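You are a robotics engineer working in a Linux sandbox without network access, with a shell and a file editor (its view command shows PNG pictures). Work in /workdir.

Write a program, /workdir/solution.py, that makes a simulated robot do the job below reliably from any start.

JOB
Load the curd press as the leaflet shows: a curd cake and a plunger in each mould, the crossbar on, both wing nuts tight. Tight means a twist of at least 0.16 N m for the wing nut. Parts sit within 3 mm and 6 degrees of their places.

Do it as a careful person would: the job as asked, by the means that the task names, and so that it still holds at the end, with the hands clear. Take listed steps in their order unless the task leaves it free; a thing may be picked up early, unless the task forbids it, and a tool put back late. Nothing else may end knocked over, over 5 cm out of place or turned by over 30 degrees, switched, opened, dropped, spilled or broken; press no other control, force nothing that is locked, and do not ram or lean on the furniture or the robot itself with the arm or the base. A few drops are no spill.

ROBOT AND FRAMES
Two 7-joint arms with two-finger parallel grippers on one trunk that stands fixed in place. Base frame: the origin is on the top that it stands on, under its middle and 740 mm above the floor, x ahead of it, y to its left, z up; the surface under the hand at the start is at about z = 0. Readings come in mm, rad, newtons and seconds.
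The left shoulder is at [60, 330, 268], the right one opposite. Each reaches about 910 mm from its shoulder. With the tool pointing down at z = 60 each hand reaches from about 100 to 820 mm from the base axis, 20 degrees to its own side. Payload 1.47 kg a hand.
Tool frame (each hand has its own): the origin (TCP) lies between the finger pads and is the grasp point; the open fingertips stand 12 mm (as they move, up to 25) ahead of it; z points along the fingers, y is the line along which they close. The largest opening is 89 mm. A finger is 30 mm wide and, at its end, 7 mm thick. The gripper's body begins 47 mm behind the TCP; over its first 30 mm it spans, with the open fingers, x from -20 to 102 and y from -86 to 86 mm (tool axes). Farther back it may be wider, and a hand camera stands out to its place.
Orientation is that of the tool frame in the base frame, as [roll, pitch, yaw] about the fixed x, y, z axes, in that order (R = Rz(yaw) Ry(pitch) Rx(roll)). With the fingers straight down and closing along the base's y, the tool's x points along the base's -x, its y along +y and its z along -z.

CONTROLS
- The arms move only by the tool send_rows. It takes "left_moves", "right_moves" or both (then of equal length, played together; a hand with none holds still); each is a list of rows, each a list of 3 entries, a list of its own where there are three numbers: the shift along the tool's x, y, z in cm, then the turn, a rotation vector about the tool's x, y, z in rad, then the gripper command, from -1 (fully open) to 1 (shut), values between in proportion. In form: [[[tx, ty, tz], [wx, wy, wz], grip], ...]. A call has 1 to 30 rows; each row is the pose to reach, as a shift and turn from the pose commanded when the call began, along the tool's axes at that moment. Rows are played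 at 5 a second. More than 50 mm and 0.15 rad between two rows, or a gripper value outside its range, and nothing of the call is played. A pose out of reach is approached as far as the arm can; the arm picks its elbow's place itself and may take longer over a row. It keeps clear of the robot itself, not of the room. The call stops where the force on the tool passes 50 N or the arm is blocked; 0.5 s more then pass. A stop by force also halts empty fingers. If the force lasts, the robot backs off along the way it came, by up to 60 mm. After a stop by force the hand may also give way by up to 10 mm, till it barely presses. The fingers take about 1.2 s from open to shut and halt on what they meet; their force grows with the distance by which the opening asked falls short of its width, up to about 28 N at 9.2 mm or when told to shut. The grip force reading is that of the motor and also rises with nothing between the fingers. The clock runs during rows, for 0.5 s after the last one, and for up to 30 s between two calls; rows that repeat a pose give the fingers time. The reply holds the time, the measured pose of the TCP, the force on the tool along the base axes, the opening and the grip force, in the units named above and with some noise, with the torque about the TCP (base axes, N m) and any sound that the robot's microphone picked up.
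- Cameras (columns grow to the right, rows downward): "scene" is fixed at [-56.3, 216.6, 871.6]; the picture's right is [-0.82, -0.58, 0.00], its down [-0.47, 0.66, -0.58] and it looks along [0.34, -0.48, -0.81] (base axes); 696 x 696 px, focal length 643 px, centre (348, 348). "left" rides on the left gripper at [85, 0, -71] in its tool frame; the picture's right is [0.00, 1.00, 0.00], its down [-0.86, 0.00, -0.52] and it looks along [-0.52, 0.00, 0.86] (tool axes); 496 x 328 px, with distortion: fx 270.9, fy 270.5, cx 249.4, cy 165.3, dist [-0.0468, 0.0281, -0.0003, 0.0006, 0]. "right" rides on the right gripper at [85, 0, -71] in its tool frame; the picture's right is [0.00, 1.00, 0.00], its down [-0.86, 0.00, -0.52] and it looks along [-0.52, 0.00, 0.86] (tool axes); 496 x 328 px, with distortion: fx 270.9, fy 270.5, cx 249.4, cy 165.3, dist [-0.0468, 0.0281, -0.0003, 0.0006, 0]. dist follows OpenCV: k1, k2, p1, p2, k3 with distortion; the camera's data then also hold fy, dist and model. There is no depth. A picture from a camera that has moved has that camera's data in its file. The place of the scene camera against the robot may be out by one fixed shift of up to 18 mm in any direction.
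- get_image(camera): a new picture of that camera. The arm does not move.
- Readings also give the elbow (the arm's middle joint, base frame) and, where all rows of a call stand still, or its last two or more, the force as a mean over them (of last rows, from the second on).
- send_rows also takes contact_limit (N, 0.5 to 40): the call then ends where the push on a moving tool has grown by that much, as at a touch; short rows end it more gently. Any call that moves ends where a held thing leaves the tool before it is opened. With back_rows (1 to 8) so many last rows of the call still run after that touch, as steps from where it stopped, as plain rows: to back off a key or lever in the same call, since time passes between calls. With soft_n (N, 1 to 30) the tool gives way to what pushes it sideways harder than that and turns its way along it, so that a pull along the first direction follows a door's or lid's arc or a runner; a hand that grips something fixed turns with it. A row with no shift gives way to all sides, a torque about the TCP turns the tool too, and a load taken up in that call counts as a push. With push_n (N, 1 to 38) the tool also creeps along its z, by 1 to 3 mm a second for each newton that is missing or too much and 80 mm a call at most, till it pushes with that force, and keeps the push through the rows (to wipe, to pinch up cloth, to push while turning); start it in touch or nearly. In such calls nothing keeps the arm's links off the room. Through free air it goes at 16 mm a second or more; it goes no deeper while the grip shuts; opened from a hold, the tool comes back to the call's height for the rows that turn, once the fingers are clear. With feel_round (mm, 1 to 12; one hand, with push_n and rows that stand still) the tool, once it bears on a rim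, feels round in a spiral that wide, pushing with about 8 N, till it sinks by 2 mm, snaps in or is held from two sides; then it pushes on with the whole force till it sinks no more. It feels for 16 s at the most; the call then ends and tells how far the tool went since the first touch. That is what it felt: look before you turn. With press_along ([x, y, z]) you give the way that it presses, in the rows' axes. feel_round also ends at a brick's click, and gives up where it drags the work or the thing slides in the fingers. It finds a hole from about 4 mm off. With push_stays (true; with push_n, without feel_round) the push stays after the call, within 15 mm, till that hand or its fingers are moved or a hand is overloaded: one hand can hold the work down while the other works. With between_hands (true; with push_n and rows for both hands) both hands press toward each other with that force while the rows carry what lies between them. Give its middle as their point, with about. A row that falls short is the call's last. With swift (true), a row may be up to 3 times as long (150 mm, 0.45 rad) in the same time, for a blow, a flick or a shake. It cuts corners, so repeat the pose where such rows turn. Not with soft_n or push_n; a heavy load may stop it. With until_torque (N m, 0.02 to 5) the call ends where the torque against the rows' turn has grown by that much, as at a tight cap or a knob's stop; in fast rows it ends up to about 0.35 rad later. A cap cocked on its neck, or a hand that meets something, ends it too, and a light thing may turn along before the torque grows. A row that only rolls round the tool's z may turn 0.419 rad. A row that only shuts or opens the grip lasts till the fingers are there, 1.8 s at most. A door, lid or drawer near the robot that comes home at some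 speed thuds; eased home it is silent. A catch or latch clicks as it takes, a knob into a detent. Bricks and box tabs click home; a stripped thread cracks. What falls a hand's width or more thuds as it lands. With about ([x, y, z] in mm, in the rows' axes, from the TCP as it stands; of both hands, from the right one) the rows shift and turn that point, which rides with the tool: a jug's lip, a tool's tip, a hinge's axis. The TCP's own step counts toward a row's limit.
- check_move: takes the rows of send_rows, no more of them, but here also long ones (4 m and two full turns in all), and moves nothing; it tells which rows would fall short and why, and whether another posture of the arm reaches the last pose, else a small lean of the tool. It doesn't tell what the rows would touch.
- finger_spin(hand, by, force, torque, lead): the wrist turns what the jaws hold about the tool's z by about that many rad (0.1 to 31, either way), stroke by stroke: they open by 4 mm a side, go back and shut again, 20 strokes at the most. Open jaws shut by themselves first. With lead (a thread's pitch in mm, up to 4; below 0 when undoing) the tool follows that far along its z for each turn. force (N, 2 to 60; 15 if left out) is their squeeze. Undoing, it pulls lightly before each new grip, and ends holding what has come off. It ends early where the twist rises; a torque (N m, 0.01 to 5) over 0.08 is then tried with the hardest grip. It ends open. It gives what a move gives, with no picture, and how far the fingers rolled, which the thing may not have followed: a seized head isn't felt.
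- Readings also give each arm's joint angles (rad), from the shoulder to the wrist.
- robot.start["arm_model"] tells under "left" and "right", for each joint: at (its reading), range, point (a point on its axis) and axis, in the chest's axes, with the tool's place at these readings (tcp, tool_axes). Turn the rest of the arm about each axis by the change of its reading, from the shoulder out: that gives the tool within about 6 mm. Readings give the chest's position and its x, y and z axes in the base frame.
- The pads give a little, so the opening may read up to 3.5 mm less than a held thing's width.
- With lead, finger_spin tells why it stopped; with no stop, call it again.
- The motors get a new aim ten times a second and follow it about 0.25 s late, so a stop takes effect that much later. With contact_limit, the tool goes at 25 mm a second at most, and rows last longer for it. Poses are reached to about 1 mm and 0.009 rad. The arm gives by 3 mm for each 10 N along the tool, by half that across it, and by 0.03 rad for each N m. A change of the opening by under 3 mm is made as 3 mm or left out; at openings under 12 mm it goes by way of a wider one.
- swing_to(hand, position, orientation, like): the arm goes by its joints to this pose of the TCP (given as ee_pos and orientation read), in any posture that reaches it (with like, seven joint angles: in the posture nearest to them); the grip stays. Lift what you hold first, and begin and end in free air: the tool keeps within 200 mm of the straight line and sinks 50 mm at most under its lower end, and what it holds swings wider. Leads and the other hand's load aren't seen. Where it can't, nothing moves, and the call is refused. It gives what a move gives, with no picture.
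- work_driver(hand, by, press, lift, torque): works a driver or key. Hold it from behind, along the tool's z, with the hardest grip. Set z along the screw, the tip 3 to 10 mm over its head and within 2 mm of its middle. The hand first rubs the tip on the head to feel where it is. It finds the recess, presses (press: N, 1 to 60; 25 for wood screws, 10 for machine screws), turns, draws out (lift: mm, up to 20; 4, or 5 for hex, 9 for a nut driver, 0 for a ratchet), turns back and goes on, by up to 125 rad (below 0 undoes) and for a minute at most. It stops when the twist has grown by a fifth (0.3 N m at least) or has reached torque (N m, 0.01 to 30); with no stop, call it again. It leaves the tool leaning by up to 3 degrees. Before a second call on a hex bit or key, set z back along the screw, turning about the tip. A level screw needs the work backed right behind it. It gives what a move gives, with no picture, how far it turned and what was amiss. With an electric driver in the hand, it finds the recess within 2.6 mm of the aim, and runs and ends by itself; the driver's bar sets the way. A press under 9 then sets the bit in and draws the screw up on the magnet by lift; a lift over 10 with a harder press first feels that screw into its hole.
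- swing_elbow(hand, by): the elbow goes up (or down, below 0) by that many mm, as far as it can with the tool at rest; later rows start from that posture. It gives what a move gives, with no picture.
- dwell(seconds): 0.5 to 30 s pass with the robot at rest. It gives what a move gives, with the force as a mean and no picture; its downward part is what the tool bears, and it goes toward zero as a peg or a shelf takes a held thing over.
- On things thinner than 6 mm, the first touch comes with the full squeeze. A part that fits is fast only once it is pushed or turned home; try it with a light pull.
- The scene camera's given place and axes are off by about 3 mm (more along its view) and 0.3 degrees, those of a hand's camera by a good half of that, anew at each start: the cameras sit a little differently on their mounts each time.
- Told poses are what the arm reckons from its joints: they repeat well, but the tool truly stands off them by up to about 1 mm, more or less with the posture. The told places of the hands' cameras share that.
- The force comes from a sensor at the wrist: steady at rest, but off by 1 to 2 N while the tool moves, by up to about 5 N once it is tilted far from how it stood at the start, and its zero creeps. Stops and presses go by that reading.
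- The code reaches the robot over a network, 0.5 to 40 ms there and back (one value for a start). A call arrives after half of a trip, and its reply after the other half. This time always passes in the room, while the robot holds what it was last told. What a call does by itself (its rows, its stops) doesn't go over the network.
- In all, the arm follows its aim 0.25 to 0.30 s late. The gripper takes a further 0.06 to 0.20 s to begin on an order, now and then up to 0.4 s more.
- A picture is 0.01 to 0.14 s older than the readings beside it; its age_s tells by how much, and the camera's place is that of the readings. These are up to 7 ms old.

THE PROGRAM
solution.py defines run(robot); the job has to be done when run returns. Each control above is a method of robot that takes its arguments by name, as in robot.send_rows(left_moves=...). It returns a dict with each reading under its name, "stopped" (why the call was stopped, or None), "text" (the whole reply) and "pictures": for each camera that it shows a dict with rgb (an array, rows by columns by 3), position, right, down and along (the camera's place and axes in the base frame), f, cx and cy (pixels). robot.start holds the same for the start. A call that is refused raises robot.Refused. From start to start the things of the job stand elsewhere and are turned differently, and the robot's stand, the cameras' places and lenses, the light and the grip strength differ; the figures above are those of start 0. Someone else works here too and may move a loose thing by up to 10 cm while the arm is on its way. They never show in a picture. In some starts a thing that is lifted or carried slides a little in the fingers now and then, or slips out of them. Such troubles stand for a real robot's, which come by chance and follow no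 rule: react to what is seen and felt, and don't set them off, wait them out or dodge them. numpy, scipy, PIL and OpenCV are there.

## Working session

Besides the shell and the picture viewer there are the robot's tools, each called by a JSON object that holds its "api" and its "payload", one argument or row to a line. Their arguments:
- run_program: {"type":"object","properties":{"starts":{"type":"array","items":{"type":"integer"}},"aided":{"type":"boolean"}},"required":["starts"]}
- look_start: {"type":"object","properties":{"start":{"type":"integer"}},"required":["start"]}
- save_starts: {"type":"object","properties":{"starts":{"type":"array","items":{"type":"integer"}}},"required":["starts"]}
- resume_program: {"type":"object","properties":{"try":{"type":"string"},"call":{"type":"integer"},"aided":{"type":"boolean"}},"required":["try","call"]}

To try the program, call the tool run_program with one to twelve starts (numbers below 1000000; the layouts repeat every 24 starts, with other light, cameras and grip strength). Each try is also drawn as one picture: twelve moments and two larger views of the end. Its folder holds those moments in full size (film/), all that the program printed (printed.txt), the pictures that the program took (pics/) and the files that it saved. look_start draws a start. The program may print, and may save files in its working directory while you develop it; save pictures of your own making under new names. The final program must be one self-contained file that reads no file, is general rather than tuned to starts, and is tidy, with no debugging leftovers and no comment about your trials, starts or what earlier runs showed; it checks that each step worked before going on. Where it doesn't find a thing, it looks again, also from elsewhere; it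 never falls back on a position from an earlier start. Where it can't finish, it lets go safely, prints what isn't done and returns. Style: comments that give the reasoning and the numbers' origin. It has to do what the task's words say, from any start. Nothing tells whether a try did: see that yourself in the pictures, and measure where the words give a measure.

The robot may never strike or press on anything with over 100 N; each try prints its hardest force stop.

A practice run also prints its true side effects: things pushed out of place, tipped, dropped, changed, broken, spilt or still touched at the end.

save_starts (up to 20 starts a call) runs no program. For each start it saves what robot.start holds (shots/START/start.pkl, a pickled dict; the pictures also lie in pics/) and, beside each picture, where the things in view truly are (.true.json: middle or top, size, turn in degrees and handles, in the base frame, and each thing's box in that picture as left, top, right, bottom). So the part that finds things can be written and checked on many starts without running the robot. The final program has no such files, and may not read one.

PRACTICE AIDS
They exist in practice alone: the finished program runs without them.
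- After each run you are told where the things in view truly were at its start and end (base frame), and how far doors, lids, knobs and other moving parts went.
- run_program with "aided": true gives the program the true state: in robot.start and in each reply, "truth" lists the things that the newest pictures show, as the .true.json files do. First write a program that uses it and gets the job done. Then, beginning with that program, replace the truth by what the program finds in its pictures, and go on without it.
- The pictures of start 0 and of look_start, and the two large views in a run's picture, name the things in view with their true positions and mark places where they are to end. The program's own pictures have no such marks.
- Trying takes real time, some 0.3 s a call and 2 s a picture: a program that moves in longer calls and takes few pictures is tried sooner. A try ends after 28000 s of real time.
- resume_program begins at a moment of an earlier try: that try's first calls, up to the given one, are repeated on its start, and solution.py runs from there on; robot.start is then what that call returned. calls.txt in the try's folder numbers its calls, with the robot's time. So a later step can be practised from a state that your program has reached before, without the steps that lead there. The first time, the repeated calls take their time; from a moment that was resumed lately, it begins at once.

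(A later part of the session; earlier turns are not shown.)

```bash
cd /workdir && cat src/e_search.py src/f_motion.py
```

```text
# ---------------------------------------------------------------- finding things

CELL = 2                              # the maps' grid, about one pixel of a picture taken from the survey height
MAP_X, MAP_Y = np.arange(20, 660, CELL), np.arange(-780, 780, CELL)     # what the hands reach in front of the trunk
BEARINGS = 12                         # classes of edge direction
# log(red / blue) of each thing's faces, with room for the cameras' colour casts: wood is warm, the table is below 0.
WARMTH = {"press": (-0.05, 1.2), "bar": (0.33, 0.9), "plunger": (0.42, 1.2), "mould": (0.03, 0.55),
          "cake": (-0.05, 0.3), "nut": (-0.05, 0.45), "leaflet": (0, 0.5)}
LEAFLET_AT_REST = frame((0, 0, 133), turn_about(1, -np.pi / 3))         # its face leans back by 30 degrees


class Overhead:
    """The pictures laid on level planes: an edge at a plane's height falls on the same cells in all of them."""

    def __init__(self, pictures):
        self.pictures, self.planes = pictures, {}

    def plane(self, z):
        """For each bearing, a map of how surely an edge runs that way at the height z."""
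        if z not in self.planes:
            grid = np.stack(np.meshgrid(MAP_X[1::4] + CELL / 2, MAP_Y[1::4] + CELL / 2, [z], indexing="ij"), -1)[:, :, 0]
            edges, seen = 0, 0.3
            for picture in self.pictures:
                pixels = cv2.resize(np.float32(picture.project(grid)), None, fx=4, fy=4)
                flat, clear = sample(picture.colour, pixels), sample(picture.clear, pixels)
                slope = cv2.Scharr(flat, -1, 0, 1, scale=1 / 32) + 1j * cv2.Scharr(flat, -1, 1, 0, scale=1 / 32)
                # Squaring doubles the slope's angle, so that it doesn't matter which side is the brighter.
                square = -(slope ** 2).mean(2) / (cv2.GaussianBlur(flat.mean(2), (0, 0), 3) + 25) ** 2
                size = abs(square) + 1e-9
                edges, seen = edges + clear * np.tanh(np.sqrt(size) / FAINT_EDGE) ** 2 * square / size, seen + clear
            ways = np.exp(-2j * np.pi * np.arange(BEARINGS) / BEARINGS).astype(np.complex64)
            self.planes[z] = [np.pad((edges / seen * way).real, 130) for way in ways]
        return self.planes[z]

    def score(self, outline, pose):
        """The mean edge strength under an outline's level edges, with pose's origin put on each cell in turn."""
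        points, ways = carry(pose, outline[:, :3]), outline[:, 3:6] @ pose[:3, :3].T
        use = (abs(ways[:, 2]) < 0.4) & (points[:, 2] < 100)
        cells = np.rint(points[use] / (CELL, CELL, 10)).astype(int)
        bearings = np.rint(np.arctan2(ways[use, 1], ways[use, 0]) / np.pi * BEARINGS).astype(int) % BEARINGS
        total = np.zeros((len(MAP_X), len(MAP_Y)), np.float32)
        for (i, j, k), bearing in zip(cells + (130, 130, 0), bearings):
            total += self.plane(10 * k)[bearing][i:i + len(MAP_X), j:j + len(MAP_Y)]
        return total / len(cells)

    def guesses(self, kind, rest, floors, yaws):
        """The poses at which the outline scores best, each with its score."""
        size = max(abs(x) + max(shape[:2]) for x, shape in SOLIDS[kind])
        outline = Thing(kind, rest).outline(np.array([1, 0, 3000]), size / 7)
        poses = [standing((0, 0, floor), yaw) @ rest for floor in floors for yaw in yaws]
        best, which = np.zeros((len(MAP_X), len(MAP_Y)), np.float32), np.zeros((len(MAP_X), len(MAP_Y)), np.int16)
        for index, pose in enumerate(poses):
            score = self.score(outline, pose)
            np.putmask(which, score > best, index)
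            np.maximum(best, score, out=best)
        peaks = np.argwhere((best == ndimage.maximum_filter(best, 11)) & (best > 0.4 * best.max() + 0.02))
        peaks = sorted(peaks, key=lambda cell: -best[tuple(cell)])[:150]
        return [(best[i, j], frame((MAP_X[i], MAP_Y[j], 0)) @ poses[which[i, j]]) for i, j in peaks]


@functools.lru_cache
def body_points(kind):
    """Points spread through a thing's body, in its own frame."""
    size = max(abs(x) + max(shape[:4]) for x, shape in SOLIDS[kind])
    points = np.random.default_rng(0).uniform(-size, size, (40000, 3))
    depth = np.min([solid.distance(points) for solid in Thing(kind, np.eye(4)).solids()], 0)
    return points[(depth < -1) & (points[:, 2] > -15)][:200]


def colour_share(thing, pictures, others):
    """How much of the thing has its kind's colour in the pictures."""
    points, (low, high), fits = carry(thing.pose, body_points(thing.kind)), WARMTH[thing.kind], []
    for picture in pictures:
        seen = picture.shows(points) & ~hidden(points, picture.eye, others)
        colour = sample(picture.colour, picture.project(points)[None])[0][seen] + 4
        warmth = np.log(colour[:, 0] / colour[:, 2])
        fits.append(np.clip(np.minimum(warmth - low, high - warmth) / 0.12 + 1, 0, 1))
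    return np.concatenate(fits).sum() / (len(np.concatenate(fits)) + 10)


def overlaps(thing, others):
    """Whether it stands in the room that one of the others takes up, their hollows included."""
    def inside(a, b):
        solids = [Solid(b.pose @ frame((x, 0, 0)), *shape[:5]) for x, shape in SOLIDS[b.kind]]
        return np.mean(np.min([solid.distance(carry(a.pose, body_points(a.kind))) for solid in solids], 0) < 0) > 0.15
    return any(inside(thing, other) or inside(other, thing) for other in others)


def search(view, kind, known, fixtures):
    """Things of a kind apart from the known ones, the likeliest first, each with a mark from 0 to 1."""
    rest = LEAFLET_AT_REST if kind == "leaflet" else np.eye(4)
    floors = (0,) if kind in ("press", "leaflet") else (0, 10, 20)
    # The yaw's step moves a thing's ends by 5 mm, an edge's width on the maps; half a turn changes nothing.
    count = {"press": 80, "bar": 76, "leaflet": 132, "nut": 14}.get(kind, 1)
    others, rough, found = solids_of(known) + fixtures, [], []
    for score, pose in view.guesses(kind, rest, floors, np.linspace(-np.pi / 2, np.pi / 2, count, endpoint=False)):
        thing = Thing(kind, pose)
        if not overlaps(thing, known) and least_gap(thing.point(0.5)[None], [np.eye(4)], fixtures) > 8:
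            rough.append((score * colour_share(thing, view.pictures, others), thing))
    for _, thing in sorted(rough, key=lambda pair: -pair[0])[:8]:
        share = measure(thing, view.pictures, SEARCH_SPREAD[kind], others)
        if not overlaps(thing, known + [other for _, other in found]):
            found.append((share * colour_share(thing, view.pictures, others), thing))
    return sorted(found, key=lambda pair: -pair[0])


SEARCH_SPREAD = {"press": (3, 3, 0, 0, 0, 0.02), "leaflet": (4, 15, 2, 0, 0.02, 0.02), "bar": (3, 3, 5, 0.02, 0.02, 0.02),
                 "mould": (3, 3, 4, 0.15, 0.15, 0), "cake": (3, 3, 4, 0.15, 0.15, 0), "plunger": (3, 3, 4, 0.1, 0.1, 0),
                 "nut": (2, 2, 4, 0.03, 0.03, 0.15)}


# ---------------------------------------------------------------- moving an arm

WIDE_OPEN = 89.6      # the opening that the command -1 stands for; it is linear down to 0 at +1
OWN_GAP = 20          # the robot halts a row at about this gap in the sphere model
CRUISE_FLOOR = 170    # between places, hands and loads stay above the press's posts (150 high)
UNSEEN_TOP = 270      # where it hasn't looked, the program takes the room as filled up to the leaflet's height
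LOAD_TILT = 0.9       # how far a hand with a load may lean
YAWS = np.radians(np.arange(0, 360, 30))
CAMERA_PLACE = (85, 0, -71)


class Trouble(Exception):
    """A step did not work out; it may be tried again."""


class Missing(Trouble):
    """A thing is not where it was believed to be, so the table has to be looked over anew."""


def between(start, goal, stride):
    """Poses on the straight way to goal, at most stride mm and 0.1 rad apart."""
    step = inverse(start) @ goal
    rotvec = Rotation.from_matrix(step[:3, :3]).as_rotvec()
    count = int(max(np.linalg.norm(step[:3, 3]) / stride, np.linalg.norm(rotvec) / 0.1)) + 1
    return [start @ frame(step[:3, 3] * k / count, turn(rotvec * k / count)) for k in range(1, count + 1)]


def apart(a, b):
    """How far two poses differ in mm, with a turn counted at 100 mm from its axis."""
    step = inverse(a) @ b
    return max(np.linalg.norm(step[:3, 3]), 100 * Rotation.from_matrix(step[:3, :3]).magnitude())


def effort(a, b, loaded=False):
    """The joint motion between postures; the last joint's counts less, as it only rolls the hand.

    Bending the wrist over to its other side swings the hand up level, which is not done with a load.
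    """
    flip = np.where(a[..., 5] * b[..., 5] < 0, np.inf if loaded else 1, 0)
    return np.linalg.norm((a - b) * [1, 1, 1, 1, 1, 1, 0.5], axis=-1) + flip


class Hand:
    """One arm with its gripper and camera. Both hands share the readings and the list of tall obstacles."""

    def __init__(self, robot, side, readings, tall):
        self.robot, self.side, self.readings, self.tall = robot, side, readings, tall
        self.arm, self.other = Arm(side, robot.start), None
        self.aim, self.opening = self.pose, WIDE_OPEN      # as last commanded
        self.load = np.zeros((0, 4))                       # spheres round what it holds, in tool axes
        self.mount, self.calibrated, self.parked = np.zeros(6), False, False
        self.random = np.random.default_rng(0)

    def call(self, control, **arguments):
        try:
            reply = getattr(self.robot, control)(**arguments)
        except self.robot.Refused as refusal:
            raise Trouble(f"{control} was refused ({refusal})")
        self.readings.update(reply)
        return reply

    def reading(self, name):
        return np.array(self.readings[f"{self.side}_{name}"], float)

    @property
    def pose(self):
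        return frame(self.reading("ee_pos"), Rotation.from_euler("xyz", self.reading("orientation")).as_matrix())

    @property
    def joints(self):
        return self.reading("joint angles")

    @property
    def width(self):
        return float(self.reading("gripper_width"))

    @property
    def spheres(self):
        return self.arm.spheres(self.joints)[0]

    def look(self):
        """A picture, once the arm has come to rest: pictures are up to 0.14 s older than the readings."""
        self.call("dwell", seconds=0.5)
        data = self.call("get_image", camera=self.side)["pictures"][self.side]
        in_view = np.vstack([self.spheres[self.arm.link < 7], self.other.spheres, MAST])
        return Picture(data, self.mount, self.pose, self.width, in_view)

    # ---- rows

    def play(self, poses, **options):
        """Send the poses as rows, and return why the call stopped, if it did."""
        grip = float(np.clip(1 - 2 * self.opening / WIDE_OPEN, -1, 1))
        steps = [inverse(self.aim) @ pose for pose in poses]
        rows = [[(step[:3, 3] / 10).tolist(), Rotation.from_matrix(step[:3, :3]).as_rotvec().tolist(), grip] for step in steps]
        stopped = self.call("send_rows", **{self.side + "_moves": rows}, **options)["stopped"] or ""
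        if "row's line" in stopped:      # after a touch the command stays on its line, as far as the tool got
            self.aim = min(between(self.aim, poses[-1], 0.2), key=lambda pose: np.linalg.norm((pose - self.pose)[:3, 3]))
        else:
            self.aim = self.pose if stopped or apart(self.pose, poses[-1]) > 2.5 else poses[-1]
        return stopped

    def line(self, goal, stride=20, **options):
        """Go straight toward goal, by stride mm a row, and return how far short of it the tool ended.

        The robot also stops where it believes the load lost. With a lightly held cake that is often a false
        alarm, and the next picture tells; so the move goes on.
        """
        for _ in range(8):
            poses = between(self.aim, goal, stride)
            stopped = self.play(poses[:30], **options)
            if "left the tool" not in stopped and (stopped or apart(self.aim, goal) < 1e-3 or apart(self.aim, poses[0]) < 1):
                break
        return apart(self.aim, goal)

    def go(self, goal, stride=20):
        """A straight move through free air, which has to arrive."""
        if self.line(goal, stride) > 2.5:
            raise Trouble(f"the {self.side} hand did not get through to {goal[:3, 3].round()}")

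    def rise(self, height):
        """Straight up to that height, or as far as the arm gets."""
        if self.aim[2, 3] < height:
            self.line(raised(self.aim, min(30, height - self.aim[2, 3])), 6)
            self.line(raised(self.aim, height - self.aim[2, 3]))

    def grip(self, opening):
        self.opening = min(opening, WIDE_OPEN)
        if self.play([self.aim]):
            self.play([self.aim])

    def grip_softly(self, opening):
        """Close on something soft. Fingers that halt on it early go on to hunt for their force, squeezing and letting
        go by turns; so they are opened and closed anew until they stay at rest."""
        wide = self.opening
        for _ in range(12):
            self.opening = opening
            restless, width = self.play([self.aim]) or abs(self.width - opening) > 2, self.width
            for _ in range(3):
                restless = restless or abs(self.call("dwell", seconds=0.5)[self.side + "_gripper_width"] - width) > 0.8
            if not restless:
                return
            self.grip(wide)

    def roll(self, angle, **options):
        """Roll about the tool's z, in the long rows that are allowed for that."""
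        return self.play([rolled(self.aim, by) for by in np.linspace(0, angle, int(abs(angle) / 0.33) + 2)[1:]], **options)

    # ---- swings

    def slack(self, q, cruising=True):
        """By how many mm the postures q beat the wanted gaps; below 0 they don't.

        Unless cruising, the hand and its load are left to the finer check against the things' solids.
        """
        arm = self.arm
        spheres, tools = arm.spheres(q), arm.tool(q)
        held = np.tile(self.load, (len(tools), 1, 1))
        held[..., :3] = np.einsum("nij,sj->nsi", tools[:, :3, :3], self.load[:, :3]) + tools[:, None, :3, 3]
        outer = np.concatenate([spheres[:, arm.link == 7], held], 1)
        swept = spheres[:, (arm.link >= 3) & (arm.link < 7)]
        gaps = [arm.own_gap(spheres) - OWN_GAP, 500 * (arm.stop_gap(q) - 0.04),
                gap_between(spheres[:, arm.link >= 3], self.other.spheres) - OWN_GAP,
                (spheres[..., 2] - spheres[..., 3])[:, (arm.link == 3) | (arm.link == 4)].min(1) - UNSEEN_TOP - 25]
        if cruising:
            swept = np.concatenate([swept, outer], 1)
            gaps += [gap_between(outer, part) - OWN_GAP for part in (spheres[:, arm.link <= 2], self.other.spheres, MAST)]
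        gaps.append((swept[..., 2] - swept[..., 3]).min(1) - CRUISE_FLOOR + (0 if cruising else 30))
        gaps += [(solid.distance(swept[..., :3]) - swept[..., 3]).min(1) - 25 for solid in self.tall]
        if len(self.load):
            gaps.append(200 * (-tools[:, 2, 2] - np.cos(LOAD_TILT)))
        return np.minimum.reduce(gaps)

    def route(self, goal, shunned):
        """Postures that lead to goal by straight lines in joint space: two trees that grow toward each other."""
        start = self.joints
        least = min(0, self.slack(np.array([start, goal])).min()) - 2
        shunned = [(q, 0.5 * min(1, effort(q, start), effort(q, goal))) for q in shunned]

        def is_clear(a, b):
            q = np.linspace(a, b, int(abs(b - a).max() / 0.06) + 2)
            return (all(effort(q, bad).min() >= room for bad, room in shunned)
                    and self.slack(q[len(q) // 2][None])[0] >= least and self.slack(q).min() >= least)

        if is_clear(start, goal):
            return [start, goal]
        trees = [[[start]], [[goal]]]
        for attempt in range(1500):
            grown, other = trees[attempt % 2], trees[1 - attempt % 2]
            aim = start + self.random.random(7) * (goal - start) + self.random.normal(0, 0.25 + attempt / 1000, 7)
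            aim = np.clip(aim, self.arm.low + 0.1, self.arm.high - 0.1)
            branch = min(grown, key=lambda path: np.linalg.norm(path[-1] - aim))
            aim = branch[-1] + (aim - branch[-1]) * min(1, 1.0 / np.linalg.norm(aim - branch[-1]))
            if not is_clear(branch[-1], aim):
                continue
            grown.append(branch + [aim])
            partner = min(other, key=lambda path: np.linalg.norm(path[-1] - aim))
            if is_clear(aim, partner[-1]):
                path = (grown[-1] + partner[::-1])[::-1 if attempt % 2 else 1]
                corners, at = [start], 0
                while at < len(path) - 1:
                    at = next(i for i in range(len(path) - 1, at, -1) if i == at + 1 or is_clear(path[at], path[i]))
                    corners.append(path[at])
                return corners
        raise Trouble(f"no clear way for the {self.side} arm")

    def hops(self, corners):
        """The route cut into hops over which the tool bows out by 40 mm at most, so that swing_to takes them as they are."""
        for a, b in itertools.pairwise(corners):
            first, middle, last = self.arm.tool(np.linspace(a, b, 3))[:, :3, 3]
            count = max(abs(b - a).max() / 1.2, np.sqrt(np.linalg.norm(middle - (first + last) / 2) / 40))
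            yield from np.linspace(a, b, int(count) + 2)[1:]

    def hop(self, q):
        """One swing_to; False if the robot refuses it."""
        pose = self.arm.tool(q)[0]
        for _ in range(5):
            try:
                stopped = self.call("swing_to", hand=self.side, position=pose[:3, 3].tolist(), like=q.tolist(),
                                    orientation=Rotation.from_matrix(pose[:3, :3]).as_euler("xyz").tolist())["stopped"]
            except Trouble:      # it may stand too near itself for a swing: rows can still lead out of that
                self.line(between(self.aim, pose, 25)[0])
                return False
            self.aim = self.pose if stopped else pose
            if not stopped:
                return True
            if "left the tool" not in stopped:
                break
        raise Trouble(f"the {self.side} arm was {stopped}")

    def swing(self, goal):
        """Take the arm to the posture goal; round a posture that the robot refuses it tries another route."""
        self.parked, shunned = False, []
        for _ in range(6):
            refused = next((q for q in self.hops(self.route(goal, shunned)) if not self.hop(q)), None)
            if refused is None:
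                return
            shunned.append(refused)
        raise Trouble(f"the {self.side} arm finds no way")

    def ways(self, poses):
        """The postures at poses[0] from which rows get through all of poses, with a cost for tight ones."""
        arm = self.arm
        q = arm.postures(poses[-1], 0.12)
        if len(q):
            q = q[self.slack(q, len(poses) == 1) >= 0]
        if not len(q):
            return q, np.zeros(0)
        path, arrived = arm.follow(q, poses[::-1])
        slack = np.minimum.reduce([self.slack(postures, False) for postures in path] + [self.slack(path[-1])])
        room = np.min([arm.own_gap(arm.spheres(postures)) for postures in path[[0, -1]]], 0) - OWN_GAP
        cost = np.maximum(0, 25 - room) / 8 + 8 * np.maximum(0, 0.3 - arm.stop_gap(path).min(0))
        return path[-1][arrived & (slack >= 0)], cost[arrived & (slack >= 0)]

    def choices(self, columns):
        """For columns of poses, each with a cost of its own: all their ways as postures, costs and column numbers."""
        found = [(np.zeros((0, 7)), np.zeros(0), np.zeros(0, int))]
        for number, (poses, own_cost) in enumerate(columns):
            q, cost = self.ways(poses)
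            found.append((q, cost + own_cost, np.full(len(q), number)))
        return [np.concatenate(part) for part in zip(*found)]

    def reach(self, columns):
        """Swing to the top of the column that is the easiest to get through, and return that column's poses."""
        q, cost, number = self.choices(columns)
        cost = cost + effort(q, self.joints, len(self.load))
        if not np.isfinite(cost).any():
            raise Trouble(f"the {self.side} arm has no room there")
        self.swing(q[cost.argmin()])
        return columns[number[cost.argmin()]][0]

    def park(self):
        """Out to its own side and high up, where the arm hides nothing and is in nobody's way."""
        if not self.parked:
            place = self.arm.shoulder + (110, np.copysign(310, self.arm.shoulder[1]), 150)
            self.reach([([pointing_down(place, yaw)], 0) for yaw in YAWS[::3]])
            self.parked = True
```

```bash
cd /workdir && sed -n 1,320p src/g_job.py
```

```text
# ---------------------------------------------------------------- the job

# The leaflet's order, with the places of the parts' feet in the press's frame: each stands on the one before.
STEPS = [("mould", (SEAT_X, 0, TRAY_TOP)), ("mould", (-SEAT_X, 0, TRAY_TOP)),
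         ("cake", (SEAT_X, 0, TRAY_TOP)), ("cake", (-SEAT_X, 0, TRAY_TOP)),
         ("plunger", (SEAT_X, 0, 68)), ("plunger", (-SEAT_X, 0, 68)),
         ("bar", (0, 0, 120)), ("nut", (POST_X, 0, 138)), ("nut", (-POST_X, 0, 138))]

# width: between the fingers when held; asked: the opening asked; opened: the same with about 6 mm of air to each side;
# tips: the fingertips' height over the foot; offsets: the grip's distance from the middle, away from the camera;
# enters: the foot's height over its place when it first meets something; leaves: the same when it is let go.
Handling = collections.namedtuple("Handling", "width asked opened tips offsets enters leaves")
HANDLING = {
    "mould": Handling(59, 0, 73, 37, (0,), 5, 0),
    # A cake gives: at 44 mm it is held with 3 N, half of what would dent it.
    "cake": Handling(44.5, 44, 63, 24, (0,), 62, 0),
    "plunger": Handling(22.7, 0, 42, 30, (0,), 20, 0),
    # Off its middle, so that one of its holes is in the picture.
    "bar": Handling(32, 0, 47, 1.5, (30, 70), 30, 0),
    # Across the wings' tips, which leaves the bore in view. It sinks onto the post till the thread begins.
    "nut": Handling(41.6, 0, 55, 6, (0,), 12, 7.3)}
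HOVER_FOOT = CRUISE_FLOOR + 15      # the height of a carried part's foot
HOLDING_FORCE = 0.7                 # empty fingers read up to 0.3 N, and on a soft cake 1.4 or more
SURE = 0.4                          # things in view match with 0.5 to 0.9 of their outline, mere clutter with 0.3
# Where a part catches on a rim or a post it is tried to the sides, by steps that the posts' tapered tips take up.
ASIDES = 1.2 * np.array([(0, 0), (0, 0), (1, 0), (-1, 0), (0, 1), (0, -1), (1, 1), (-1, -1), (1, -1), (-1, 1)])

# What stands low on the table of the robot itself: the mast's foot and plate, and the arms' columns with their flanges.
ROBOT_FEET = [Solid(np.eye(4), 48, 48, 0, 85, True), Solid(np.eye(4), 72, 27, 85, 105),
              *[Solid(frame((60, y, 0)), radius, radius, 0, top, True) for y in (330, -330) for radius, top in ((65, 15), (48, 160))]]

RING_PLAY = 1.3                         # how far a mould can slide in its ring on the tray
HUB_GRIP = 138 + 4 + fingertip(17)      # the TCP's height with the fingertips round a nut's hub, 4 mm over the bar
TWIST = 0.3                             # N m: the 0.16 asked, the thread's friction and three times the reading's noise


def looking_down(eye, yaw):
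    """A tool pose that leans so that the camera, at eye, looks nearly straight down."""
    rot = pointing_down((0, 0, 0), yaw)[:3, :3] @ turn_about(1, 0.45)
    return frame(eye - rot @ CAMERA_PLACE, rot)


def upright(thing):
    """Its pose stood straight under its top, which is what pictures from above show best."""
    return standing(thing.point(1) - HEIGHT[thing.kind] * UP, yaw_of(thing.pose))


def contact_of(kind, offset=0):
    """The middle of the pads' contact in the frame of the part that they hold, with the tool's axes."""
    contact = pointing_down((-offset, 0, (HANDLING[kind].tips + HEIGHT[kind]) / 2), 0)
    return rolled(contact, np.pi / 2) if kind == "nut" else contact


def tcp_to_contact(kind):
    handling = HANDLING[kind]
    return frame((0, 0, fingertip(handling.width) - (HEIGHT[kind] - handling.tips) / 2))


def hold_of(kind, offset=0, lean=0):
    """The tool's pose in the frame of the part that it holds."""
    return contact_of(kind, offset) @ frame(rot=turn_about(1, lean)) @ inverse(tcp_to_contact(kind))


def yaws_of(kind):
    """The turns about its axis that leave a part as it was."""
    return YAWS[::6] if kind in ("bar", "nut") else YAWS


def spread_of(kind, shift, tilt):
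    return shift, shift, shift, *(tilt * (0.3 if kind == "bar" else 1),) * 2, {"bar": shift / 150, "nut": shift / 20}.get(kind, 0)


def release_pose(kind, goal, in_hand):
    """The tool's pose for letting go of a part over goal, and from how far above it the last, slow way begins."""
    handling = HANDLING[kind]
    tool = goal @ inverse(in_hand)
    lift = handling.leaves
    if kind == "cake":      # the fingers don't fit into the mould: they stop 2 mm over its rim, and the cake drops
        lift = goal[2, 3] + HEIGHT["mould"] + 2 - carry(tool, np.vstack(finger_parts(handling.width)))[:, 2].min()
    return raised(tool, lift), handling.enters + 10 - lift


def load_spheres(kind, in_hand):
    return np.c_[carry(in_hand, body_points(kind)[:40]), np.full(40, 8)]


class Job:
    def __init__(self, robot):
        readings, self.tall = dict(robot.start), [Solid(np.eye(4), 2000, 2000, 0, UNSEEN_TOP)]
        self.hand, idle = Hand(robot, "right", readings, self.tall), Hand(robot, "left", readings, self.tall)
        self.hand.other, idle.other = idle, self.hand
        self.press, self.leaflet = None, []
        self.loose, self.placed = [], []
        self.refuted = []                       # where a close look did not find the part that a survey had shown
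        self.held = self.in_hand = None         # the part in the fingers, and its pose in the tool's frame
        self.stood = None                       # where the part stood that is on its way to the press
        self.done = self.failures = 0

    def use(self, hand):
        """One arm works at a time, while the other is parked."""
        hand.other.park()
        self.hand = hand
        return hand

    def things(self, but=None):
        return [thing for thing in [self.press] + self.leaflet + self.loose + self.placed if thing and thing is not but]

    def obstacles(self, but=None):
        return solids_of(self.things(but)) + ROBOT_FEET

    # ---- finding the parts

    def overview(self, eye):
        columns = [([looking_down(eye, yaw)], 0) for yaw in YAWS[3::6]]
        for hand in (self.hand, self.hand.other):
            with contextlib.suppress(Trouble):
                self.use(hand).reach(columns)
                return [hand.look()]
        return []

    def look_round(self, point):
        """Pictures of a point from four sides."""
        hand, pictures = self.hand, []
        for yaw in yaw_of(hand.aim) + np.pi / 2 * np.arange(4):
            columns = [([pointing_down((*point[:2], height), yaw + by) @ frame((30, 0, 0))], 3 * abs(by))
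                       for by in (0, 0.35, -0.35) for height in (225, 290)]
            with contextlib.suppress(Trouble):
                hand.reach(columns)
                pictures.append(hand.look())
        return pictures

    def best(self, view, kind, count):
        """Up to count things of a kind. The parts are laid out round the press, so far ones count for less."""
        ranked = []
        for mark, thing in search(view, kind, self.things(), ROBOT_FEET):
            if self.press:
                mark *= np.interp(np.linalg.norm((thing.pose - self.press.pose)[:2, 3]), (550, 750), (1, 0))
            if mark > 0.33:
                ranked.append((sum(np.linalg.norm(spot - thing.point(0.5)) < 12 for spot in self.refuted) - mark, thing))
        return [thing for _, thing in sorted(ranked, key=lambda pair: pair[0])[:count]]

    def find_press(self, view):
        known = self.press
        if known:
            seen = Thing("press", known.pose)
            if measure(seen, view.pictures, SEARCH_SPREAD["press"], solids_of(self.placed)) < SURE:
                seen = next((thing for mark, thing in search(view, "press", self.leaflet, ROBOT_FEET) if mark > 0.25), seen)
            if apart(seen.pose, known.pose) > 8:      # its two ends look alike: it counts as turned the least
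                self.move_press(rolled(seen.pose, np.pi * round((yaw_of(known.pose) - yaw_of(seen.pose)) / np.pi)))
        else:
            self.press = next(iter(self.best(view, "press", 1)), None)

    def survey(self):
        """Look over the table for the press, the leaflet and all parts still to go in; from elsewhere if one is missing."""
        wanted, pictures = collections.Counter(kind for kind, _ in STEPS[len(self.placed):]), []
        for x, shift in ((270, 0), (380, 90), (190, -90)):
            stations = [y + shift for y in (-500, -310, -120, 70, 260, 450)]
            stations = [y for y in stations if not self.press or abs(y - self.press.pose[1, 3]) < 420]
            for y in sorted(stations, reverse=self.hand.side == "left"):
                pictures += self.overview(np.array([x, y, 480]))
            if not pictures:
                continue
            view, self.loose = Overhead(pictures), []
            self.find_press(view)
            self.leaflet = self.leaflet or self.best(view, "leaflet", 1)
            # Large things first: they rule out their own edges as parts of smaller ones.
            for kind in sorted(wanted, key=("bar", "mould", "plunger", "cake", "nut").index):
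                self.loose += self.best(view, kind, wanted[kind])
            if self.press and self.leaflet and len(self.loose) == wanted.total():
                break
        if not self.press:
            raise Missing("the press is nowhere to be seen")
        # Hands may go low within 200 mm of the things found; beyond that they stay high.
        spots = np.array([thing.pose[:2, 3] for thing in self.loose + [self.press]] + [self.hand.pose[:2, 3]] * bool(self.done))
        low, high = spots.min(0) - 200, spots.max(0) + 200
        fence = [(0, low[1] - 1000), (0, high[1] + 1000), (high[0] + 1000, 0)]
        self.tall[:] = solids_of(self.leaflet) + [Solid(frame((x, y, 0)), 1000, 1000, 0, UNSEEN_TOP) for x, y in fence]

    def calibrate(self):
        """The camera sits some 2 mm off its told place. Seen from all sides, the press shows by how much."""
        hand, press, others = self.hand, Thing("press", self.press.pose), solids_of(self.things(self.press))
        if hand.calibrated:
            return
        pictures = self.look_round(press.point(0))
        shares = [measure(press, pictures, (3, 3, 0, 0, 0, 0.01), others, None, (2,) * 3 + (0.004,) * 3) for _ in range(2)]
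        if len(pictures) < 2 or shares[-1] < 0.5:
            hand.mount[:] = 0
            raise Missing(f"the {hand.side} camera does not see the press well")
        self.move_press(press.pose)
        hand.calibrated = True

    def move_press(self, pose):
        pose = standing((*pose[:2, 3], self.press.pose[2, 3]), yaw_of(pose))
        by = pose @ inverse(self.press.pose)
        for thing in [self.press] + self.placed:
            thing.pose = by @ thing.pose

    # ---- choosing a grip

    def column(self, kind, near, tool, foot, but=None):
        """The poses from cruising height down to near and on to tool, with a cost that grows as the fingers' room shrinks.

        foot is the height of the part's foot at the end.
        """
        top = raised(near, max(HOVER_FOOT - foot - near[2, 3] + tool[2, 3], 5))
        gap = hand_gap(between(top, near, 15) + between(near, tool, 8), HANDLING[kind].opened, self.obstacles(but))
        cost = max(0, 14 - gap) / 3 + self.failures * self.hand.random.random()      # what has failed is tried another way
        return [([top] + between(top, near, 80) + [tool], cost)] if gap > 1.5 else []

    def pick_columns(self, thing, hold):
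        # From afar a tilt is known to 5 degrees; on a board's edge (10 mm thick) a small part leans by twice that or more.
        kind, pose = thing.kind, upright(thing) if tilt_of(thing.pose) < 0.15 else thing.pose
        back = frame((0, 0, HANDLING[kind].tips - HEIGHT[kind] - 20))
        grasps = [rolled(pose, yaw) @ hold for yaw in yaws_of(kind)]
        return [column for grasp in grasps for column in self.column(kind, grasp @ back, grasp, pose[2, 3], thing)]

    def place_columns(self, kind, in_hand, place):
        """Columns that end where the part is let go. All but the bar may be turned at will."""
        columns = []
        for yaw in YAWS[::6] if kind == "bar" else np.r_[YAWS, YAWS + np.pi / 12]:
            tool, approach = release_pose(kind, rolled(self.press.pose @ frame(place), yaw), in_hand)
            columns += self.column(kind, raised(tool, approach), tool, (tool @ in_hand)[2, 3])
        return columns

    def plan(self, kind, place):
        """The part, hold, posture and column for which picking and placing together take the least effort.

        The other hand takes over, or the hand leans against the part's axis, only where there is no room otherwise.
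        """
        things = [thing for thing in self.loose if thing.kind == kind]
        all_leans = [(0,)] if kind == "bar" else [(0,), (0.3, -0.3)]
        for leans, hand in itertools.product(all_leans if things else [], (self.hand, self.hand.other)):
            self.use(hand)
            plans = []
            for offset, lean in itertools.product(HANDLING[kind].offsets, leans):
                hold = hold_of(kind, offset, lean)
                hand.load = load_spheres(kind, inverse(hold))
                there, cost_there, _ = hand.choices(self.place_columns(kind, inverse(hold), place))
                for thing in things:
                    columns = self.pick_columns(thing, hold)
                    here, cost, number = hand.choices(columns)
                    cost = cost + 0.4 * effort(here, hand.joints) + offset / 20
                    cost += (cost_there + effort(here[:, None], there, True)).min(1, initial=np.inf)
                    plans += [(cost[i], thing, hold, here[i], columns[number[i]][0]) for i in np.flatnonzero(cost < np.inf)]
            hand.load = hand.load[:0]
            if plans:
                return min(plans, key=lambda plan: plan[0])[1:]
        raise Missing(f"no {kind} is in reach")

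    # ---- picking

    def fetch(self, kind, place):
        thing, hold, posture, poses = self.plan(kind, place)
        hand = self.hand
        self.calibrate()
        hand.grip(HANDLING[kind].opened)
        hand.swing(posture)
        self.take(thing, hold, poses)
        self.loose.remove(thing)
        self.stood, hand.load = thing.pose, load_spheres(kind, self.in_hand)
        hand.rise(hand.aim[2, 3] + HOVER_FOOT - thing.pose[2, 3])

    def see_standing(self, thing, pictures, starts):
        """Measure a part that stands by itself, and return its share in the last picture.

        Its tilt is the least sure: it counts as upright unless that fits clearly worse.
        """
        kind, others, guesses = thing.kind, solids_of(self.things(thing)), []
        for pose in starts:
            guesses += [(upright(Thing(kind, pose)), spread_of(kind, 4, 0), 0), (pose, spread_of(kind, 4, 0.15), 0.05)]
        measure_likeliest(thing, pictures, guesses, others)
        return measure(thing, pictures[-1:], (0.5, 0.5, 0.1, 0, 0, 0), others)

    def take(self, thing, hold, poses):
        """From the top of a column, go down to a part and close the fingers on it."""
        hand, kind = self.hand, thing.kind
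        handling, pictures, starts = HANDLING[kind], [], []
        back, grasp = inverse(poses[-1]) @ poses[-2], poses[-1]
        # One look from cruising height and one from just above it, as it may have been moved meanwhile.
        for _ in range(2):
            pictures.append(hand.look())
            starts.append(thing.pose)
            if self.see_standing(thing, pictures, starts) < SURE:
                thing.pose = starts[0]
                self.refuted.append(thing.point(0.5))
                raise Missing(f"the {kind} is not where it was")
            yaw = yaw_of(inverse(thing.pose) @ grasp @ inverse(hold))
            thing.pose = rolled(thing.pose, np.pi * round(yaw / np.pi) if kind in ("bar", "nut") else yaw)
            grasp = thing.pose @ hold
            if hand_gap(between(grasp @ back, grasp, 8), handling.opened, self.obstacles(thing)) < 0:
                raise Trouble(f"the {kind} stands so that this grip has no room")
            hand.go(grasp @ back)
        if hand.line(grasp, 3, contact_limit=5) > 4:
            raise Trouble(f"the fingers met something beside the {kind}")
        (hand.grip_softly if kind == "cake" else hand.grip)(handling.asked)
        if abs(hand.width - handling.width) > 3 or hand.reading("finger_force") < HOLDING_FORCE:
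            raise Missing(f"the fingers did not close on the {kind}")
        self.held, self.in_hand = thing, inverse(hand.pose) @ thing.pose
        self.in_hand[1, 3] -= carry(self.in_hand, (0, 0, handling.tips))[1]      # closing has centred it

    def holds(self):
        hand = self.hand
        return abs(hand.width - HANDLING[self.held.kind].width) < 5 and hand.reading("finger_force") > HOLDING_FORCE

    def see_held(self):
        """A picture, and from it how the part now sits in the fingers."""
        hand, thing, kind = self.hand, Thing(self.held.kind, None), self.held.kind
        picture, tool = hand.look(), hand.pose
        if not self.holds():
            raise Missing(f"the {kind} slipped out")
        if kind == "cake":
            thing.squash = np.array([1, (hand.width + 1) / 50, 1])
        # It may have slid down the fingers or pivoted between them. One picture tells depth and tilt poorly, so it
        # counts as unmoved unless that fits clearly worse; only a cake creeps, and only the bar sags.
        creep, turns = 1.5 if kind == "cake" else 0.2, {"bar": (0, 0.02, 0.01), "nut": (0, 0, 0.05)}.get(kind, (0, 0, 0))
        pose = tool @ self.in_hand
        guesses = [(pose, (1, 0.4, creep, *turns), 0), (raised(pose, -8), (1, 0.4, 6, *turns), 0.05),
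                   (pose, (1.5, 0.4, 2, 0, 0.25, turns[2]), 0.1)]
```

```bash
cd /workdir && sed -n 321,600p src/g_job.py; cat w/rec.py
```

```text
        if measure_likeliest(thing, [picture], guesses, solids_of(self.things(self.held)), tool @ tcp_to_contact(kind)) < 0.3:
            raise Trouble(f"the {kind} sits askew in the fingers")
        self.in_hand = inverse(tool) @ thing.pose
        return picture

    # ---- placing

    def see_place(self, picture, kind, place):
        """The place as this very picture shows it, so that the errors of arm and camera cancel against the part's."""
        press = Thing("press", self.press.pose)
        beside = [Thing(self.held.kind, picture.tool @ self.in_hand)] if self.held else []
        if measure(press, [picture], (1.5, 1.5, 0.3, 0, 0, 0.004), solids_of(self.things(self.press) + beside)) < 0.3:
            raise Missing("the press is not where it was")
        if apart(press.pose, self.press.pose) > 2:      # more than the measuring error: it has been nudged
            self.move_press(press.pose)
        goal = press.pose @ frame(place)
        if kind in ("cake", "plunger"):      # they go into the mould, which has some play in its ring
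            mould = self.placed[self.done % 2]
            seen = Thing("mould", goal @ frame((0, 0, TRAY_TOP - place[2])))
            if measure(seen, [picture], (1.5, 1.5, 0.3, 0, 0, 0), solids_of(self.things(mould) + beside)) > SURE:
                goal[:2, 3] = seen.pose[:2, 3]
        return goal

    def align(self, kind, place):
        goal = self.see_place(self.see_held(), kind, place)
        yaw = yaw_of(inverse(goal) @ self.hand.pose @ self.in_hand)
        tool, approach = release_pose(kind, rolled(goal, np.pi * round(yaw / np.pi) if kind == "bar" else yaw), self.in_hand)
        if hand_gap([tool], HANDLING[kind].opened, self.obstacles()) < 1:
            raise Trouble(f"the {kind} has slid so far that the fingers would be in the way")
        return tool, approach

    def lower(self, tool, approach, beyond):
        """Go down to tool, and by beyond farther, till the part touches. Return how far over tool that was."""
        hand = self.hand
        hand.go(raised(tool, approach - 5), 3)
        hand.line(raised(tool, -beyond), 1.2 if self.held.kind == "nut" else 2, contact_limit=3)
        return hand.aim[2, 3] - tool[2, 3]

    def goes_on(self, kind, tool, approach):
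        """Lower the part onto its place, and tell whether it got there."""
        hand, before = self.hand, self.in_hand
        if kind == "nut":
            # On the post's tip it stands only 2 to 5 mm lower than on top of it, too little for the camera to tell:
            # a first touch with the hub's rim gives the top's height.
            beside = tool @ frame((0, 5, 0))
            top = self.lower(beside, approach, 3)
            hand.go(raised(beside, top + 4), 3)
            return self.lower(tool, top + 9, 5 - top) < top - 1.8
        if kind == "cake":
            # The mould's rim can turn a cake in the fingers with too little force to be felt, and inside the mould
            # too little of it shows: it is drawn out once more for a look.
            arrived = self.lower(tool, approach, 0) < 2.5
            hand.go(raised(tool, approach), 4)
            self.see_held()
            if apart(before, self.in_hand) > 7:
                raise Trouble("the cake has shifted in the fingers")
            return arrived and self.lower(tool, approach, 0) < 2.5
        return self.lower(tool, approach, 3) < 2.5

    def put(self, kind, place):
        hand = self.hand
        self.see_held()
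        hand.reach(self.place_columns(kind, self.in_hand, place))
        hand.go(raised(*self.align(kind, place)))
        for aside in ASIDES:
            tool, approach = self.align(kind, place)
            tool = frame((*aside, 0)) @ tool
            if self.goes_on(kind, tool, approach):
                break
            hand.go(raised(tool, approach), 4)
        else:
            raise Trouble(f"the {kind} will not go on")
        thing = self.seated(kind, place, yaw_of(tool @ self.in_hand))
        self.let_go()
        hand.rise(tool[2, 3] + 45)
        self.check(thing, place)
        self.placed.append(thing)
        self.stood = None
        hand.rise(CRUISE_FLOOR + 45)

    def seated(self, kind, place, yaw):
        return Thing(kind, standing(carry(self.press.pose, place) + HANDLING[kind].leaves * UP, yaw))

    def let_go(self):
        hand = self.hand
        hand.grip(HANDLING[self.held.kind].opened)
        self.held, hand.load = None, hand.load[:0]

    def is_seated(self, thing, goal):
        """Whether it stands within the 3 mm and 6 degrees asked. A cake is brought to the middle afterwards."""
        off = thing.pose[:3, 3] - goal[:3, 3] - HANDLING[thing.kind].leaves * UP
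        return np.hypot(*off[:2]) < (7 if thing.kind == "cake" else 3) and off[2] < 3.5 and tilt_of(thing.pose) < np.radians(6)

    def check(self, thing, place):
        picture, seen = self.hand.look(), Thing(thing.kind, thing.pose)
        share = measure(seen, [picture], spread_of(thing.kind, 1.5, 0.03), solids_of(self.things(thing)))
        if share < 0.3 or not self.is_seated(seen, self.see_place(picture, "", place)):
            raise Trouble(f"the {thing.kind} does not sit in its place")

    def centre_cake(self, place):
        """A falling cake bounces to the mould's wall and can drag the mould to its ring, over 3 mm in all.

        Led once round in its ring and back to the middle, the mould sweeps the cake to the middle as well.
        """
        hand, mould, hold = self.hand, self.placed[self.done % 2], hold_of("mould")
        hand.grip(HANDLING["mould"].opened)
        try:
            self.take(mould, hold, hand.reach(self.pick_columns(mould, hold)))
            goal = self.see_place(self.see_held(), "mould", place)
            middle = frame((*(goal - hand.pose @ self.in_hand)[:2, 3], 0)) @ hand.pose
            hand.play([frame(turn_about(2, angle) @ (RING_PLAY, 0, 0)) @ middle for angle in np.arange(12) * np.pi / 5] + [middle] * 3)
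            self.let_go()
        finally:
            mould.pose = self.seated("mould", place, 0).pose
        hand.rise(middle[2, 3] + 60)
        self.check(mould, place)
        hand.rise(CRUISE_FLOOR + 45)

    # ---- tightening

    def reach_nut(self, nut):
        """Take an open hand above a nut, in a posture that leaves the wrist half a turn and a bit clockwise."""
        for hand in (self.hand, self.hand.other):
            self.use(hand)
            found = []
            for yaw in YAWS:
                low = pointing_down((*nut.pose[:2, 3], HUB_GRIP), yaw)
                q, cost = hand.ways([raised(low, 55), low])
                if len(q) and least_gap(HAND_SKIN, [rolled(low, angle) for angle in YAWS[:7]], self.obstacles(nut)) > 10:
                    rolls = hand.arm.follow(q, [low])[0][0] + np.linspace(-0.1, np.pi + 0.2, 12)[:, None, None] * hand.arm.roll
                    slack = hand.slack(rolls.reshape(-1, 7), False).reshape(12, -1).min(0)
                    cost = cost + effort(q, hand.joints) + np.maximum(0, 20 - slack) / 4 + self.failures * hand.random.random()
                    found += [(c, posture, low) for c, posture in zip(cost[slack >= 0], q[slack >= 0])]
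            if found:
                _, posture, low = min(found, key=lambda way: way[0])
                self.calibrate()
                hand.grip(HANDLING["nut"].opened)
                hand.swing(posture)
                return low
        raise Trouble("no hand has room to turn the wing nut")

    def see_nut(self, nut, place):
        """A picture, and from it the turn and height of a nut on its post."""
        picture = self.hand.look()
        guesses = [(standing(carry(self.press.pose, place) + 4 * UP, yaw), (1, 1, 3, 0, 0, 0.3), 0) for yaw in YAWS[:6]]
        if measure_likeliest(nut, [picture], guesses, solids_of(self.things(nut))) < SURE:
            raise Trouble("the wing nut is not to be seen on its post")
        return picture

    def twist(self, pose):
        """Turn to pose, and return the mean torque with which the nut then holds against the hand."""
        self.hand.play([pose] * 5)
        return self.hand.reading("moment")[2]

    def tighten(self, nut, place):
        """Run a nut down by half turns and then tighten it by feel.

        The fingers take it by the hub, so that their edges drive the wings: a grip on the wings' tips cams out.
        """
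        low = self.reach_nut(nut)
        hand = self.hand
        low[:2, 3] = self.see_place(self.see_nut(nut, place), "nut", place)[:2, 3]
        angle = (yaw_of(low) - yaw_of(nut.pose)) % np.pi
        hand.go(raised(rolled(low, angle), 55))
        if hand.line(rolled(low, angle), 4, contact_limit=5) > 3:
            raise Trouble("the fingers met something beside the wing nut")
        zero, firm = self.twist(hand.aim), 0
        for _ in range(20):      # 12 half turns bring it down from the thread's start
            free = hand.reading("contact_force")
            hand.grip(0)
            if not 13 < hand.width < 21:
                raise Trouble("the fingers did not close on the wing nut's hub")
            stopped = hand.roll(np.pi - angle, until_torque=0.1)
            angle = wrap(yaw_of(low) - yaw_of(hand.aim) - np.pi / 2) + np.pi / 2
            # The arm gives by 0.15 mm for each N: the post's push tells where its middle is.
            low[:2, 3] += 0.15 * (hand.reading("contact_force") - free)[:2]
            # Once it has come down, the torque grows by about 0.04 N m for each of these steps.
            while stopped and angle < np.pi + 0.1:
                angle += 0.06
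                torque = self.twist(rolled(low, angle)) - zero
                # A torque that is enough but grows no more would mean that the press turns along.
                firm += torque > TWIST - 0.06
                if firm > 8 or torque > TWIST and self.twist(rolled(low, angle)) - zero > TWIST - 0.04:
                    hand.grip(HANDLING["nut"].opened)
                    hand.rise(HUB_GRIP + 50)
                    self.see_nut(nut, place)
                    if nut.pose[2, 3] > place[2] + 3.5:
                        raise Trouble("the wing nut is stuck above the bar")
                    return
            hand.grip(HANDLING["nut"].opened)
            hand.go(rolled(low, angle))
            hand.roll(-np.pi)
            angle -= np.pi
        raise Trouble("the wing nut does not get tight")

    # ---- mishaps

    def put_back(self):
        """Set the held part down where it stood; if there is no way there, on whatever is under it."""
        hand, thing = self.hand, self.held
        with contextlib.suppress(Trouble):
            hand.rise(hand.aim[2, 3] + HOVER_FOOT - (hand.aim @ self.in_hand)[2, 3])
            tools = [rolled(self.stood, yaw) @ inverse(self.in_hand) for yaw in yaws_of(thing.kind)]
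            hand.go(hand.reach([column for tool in tools
                                for column in self.column(thing.kind, raised(tool, 25), tool, self.stood[2, 3])])[-2])
        hand.line(raised(hand.aim, self.stood[2, 3] - 5 - (hand.aim @ self.in_hand)[2, 3]), 2, contact_limit=3)
        thing.pose, self.stood = hand.pose @ self.in_hand, None
        self.loose.append(thing)

    def clear_hand(self):
        """Put back what the hand still carries, open it and take it up."""
        hand = self.hand
        if self.held and self.stood is not None and self.holds():
            self.put_back()
        self.held, hand.load = None, hand.load[:0]
        hand.grip(max(hand.opening, hand.width + 14 * (hand.reading("finger_force") > HOLDING_FORCE)))
        hand.rise(CRUISE_FLOOR + 60)

    def look_at_place(self, kind, place):
        """A part that was let go or lost may have come to sit in its place after all, or stand askew there."""
        thing = self.seated(kind, place, yaw_of(self.press.pose))
        pictures, seat = self.look_round(thing.point(0)), thing.pose
        starts = [raised(rolled(seat, yaw), lift) for yaw in (YAWS[:6] if kind == "nut" else [0]) for lift in (0, 10)]
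        if pictures:
            self.see_standing(thing, pictures, starts)
            others = solids_of(self.things())
            if measure(thing, pictures, (0.1, 0.1, 0.1, 0, 0, 0), others) * colour_share(thing, pictures, others) > SURE:
                if self.is_seated(thing, self.press.pose @ frame(place)):
                    self.placed.append(self.seated(kind, place, yaw_of(thing.pose)))
                else:
                    self.loose.append(thing)
                return True
        return False

    # ---- the whole

    def step(self, kind, place):
        """One step of the leaflet, tried again after a mishap."""
        missing = not self.press
        for self.failures in range(10):
            try:
                if self.failures:
                    self.clear_hand()
                if self.stood is not None:
                    self.stood, missing = None, not self.look_at_place(kind, place)
                if missing:
                    self.survey()
                    missing = False
                if len(self.placed) == self.done:
                    self.fetch(kind, place)
                    self.put(kind, place)
                if kind == "cake":
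                    self.centre_cake(place)
                if kind == "nut":
                    self.tighten(self.placed[-1], place)
                return True
            except Trouble as trouble:
                print(f"{kind}: {trouble}")
                missing = missing or isinstance(trouble, Missing)
        return False

    def work(self):
        for hand in (self.hand, self.hand.other):
            hand.rise(UNSEEN_TOP + 70)
        while self.done < len(STEPS) and self.step(*STEPS[self.done]):
            self.done += 1
        with contextlib.suppress(Trouble):
            self.clear_hand()
            self.hand.park()
        left = ", ".join(kind for kind, _ in STEPS[self.done:])
        print(f"Not done: {left}." if left else "The press is loaded and both wing nuts are tight.")


def run(robot):
    Job(robot).work()
import pickle, time, numpy as np
class Rec:
    """dev wrapper: logs every call and reply"""
    def __init__(self, robot):
        self._r=robot; self.start=robot.start; self.Refused=robot.Refused; self.f=open('log.pkl','wb'); self.n=0
        self.truth=robot.start.get('truth'); self.tag=''
        pickle.dump(('start',{},dict(robot.start),''),self.f)
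    def __getattr__(self,name):
        def call(**kw):
            self.n+=1
            try: r=getattr(self._r,name)(**kw)
            except self.Refused as e:
                pickle.dump((name,kw,{'refused':str(e)},self.tag),self.f); self.f.flush(); raise
            if r.get('truth') is not None: self.truth=r['truth']
            pickle.dump((name,kw,r,self.tag),self.f); self.f.flush()
            return r
        return call
def load(path):
    out=[]
    with open(path+'/log.pkl','rb') as f:
        while True:
            try: out.append(pickle.load(f))
            except EOFError: return out
```

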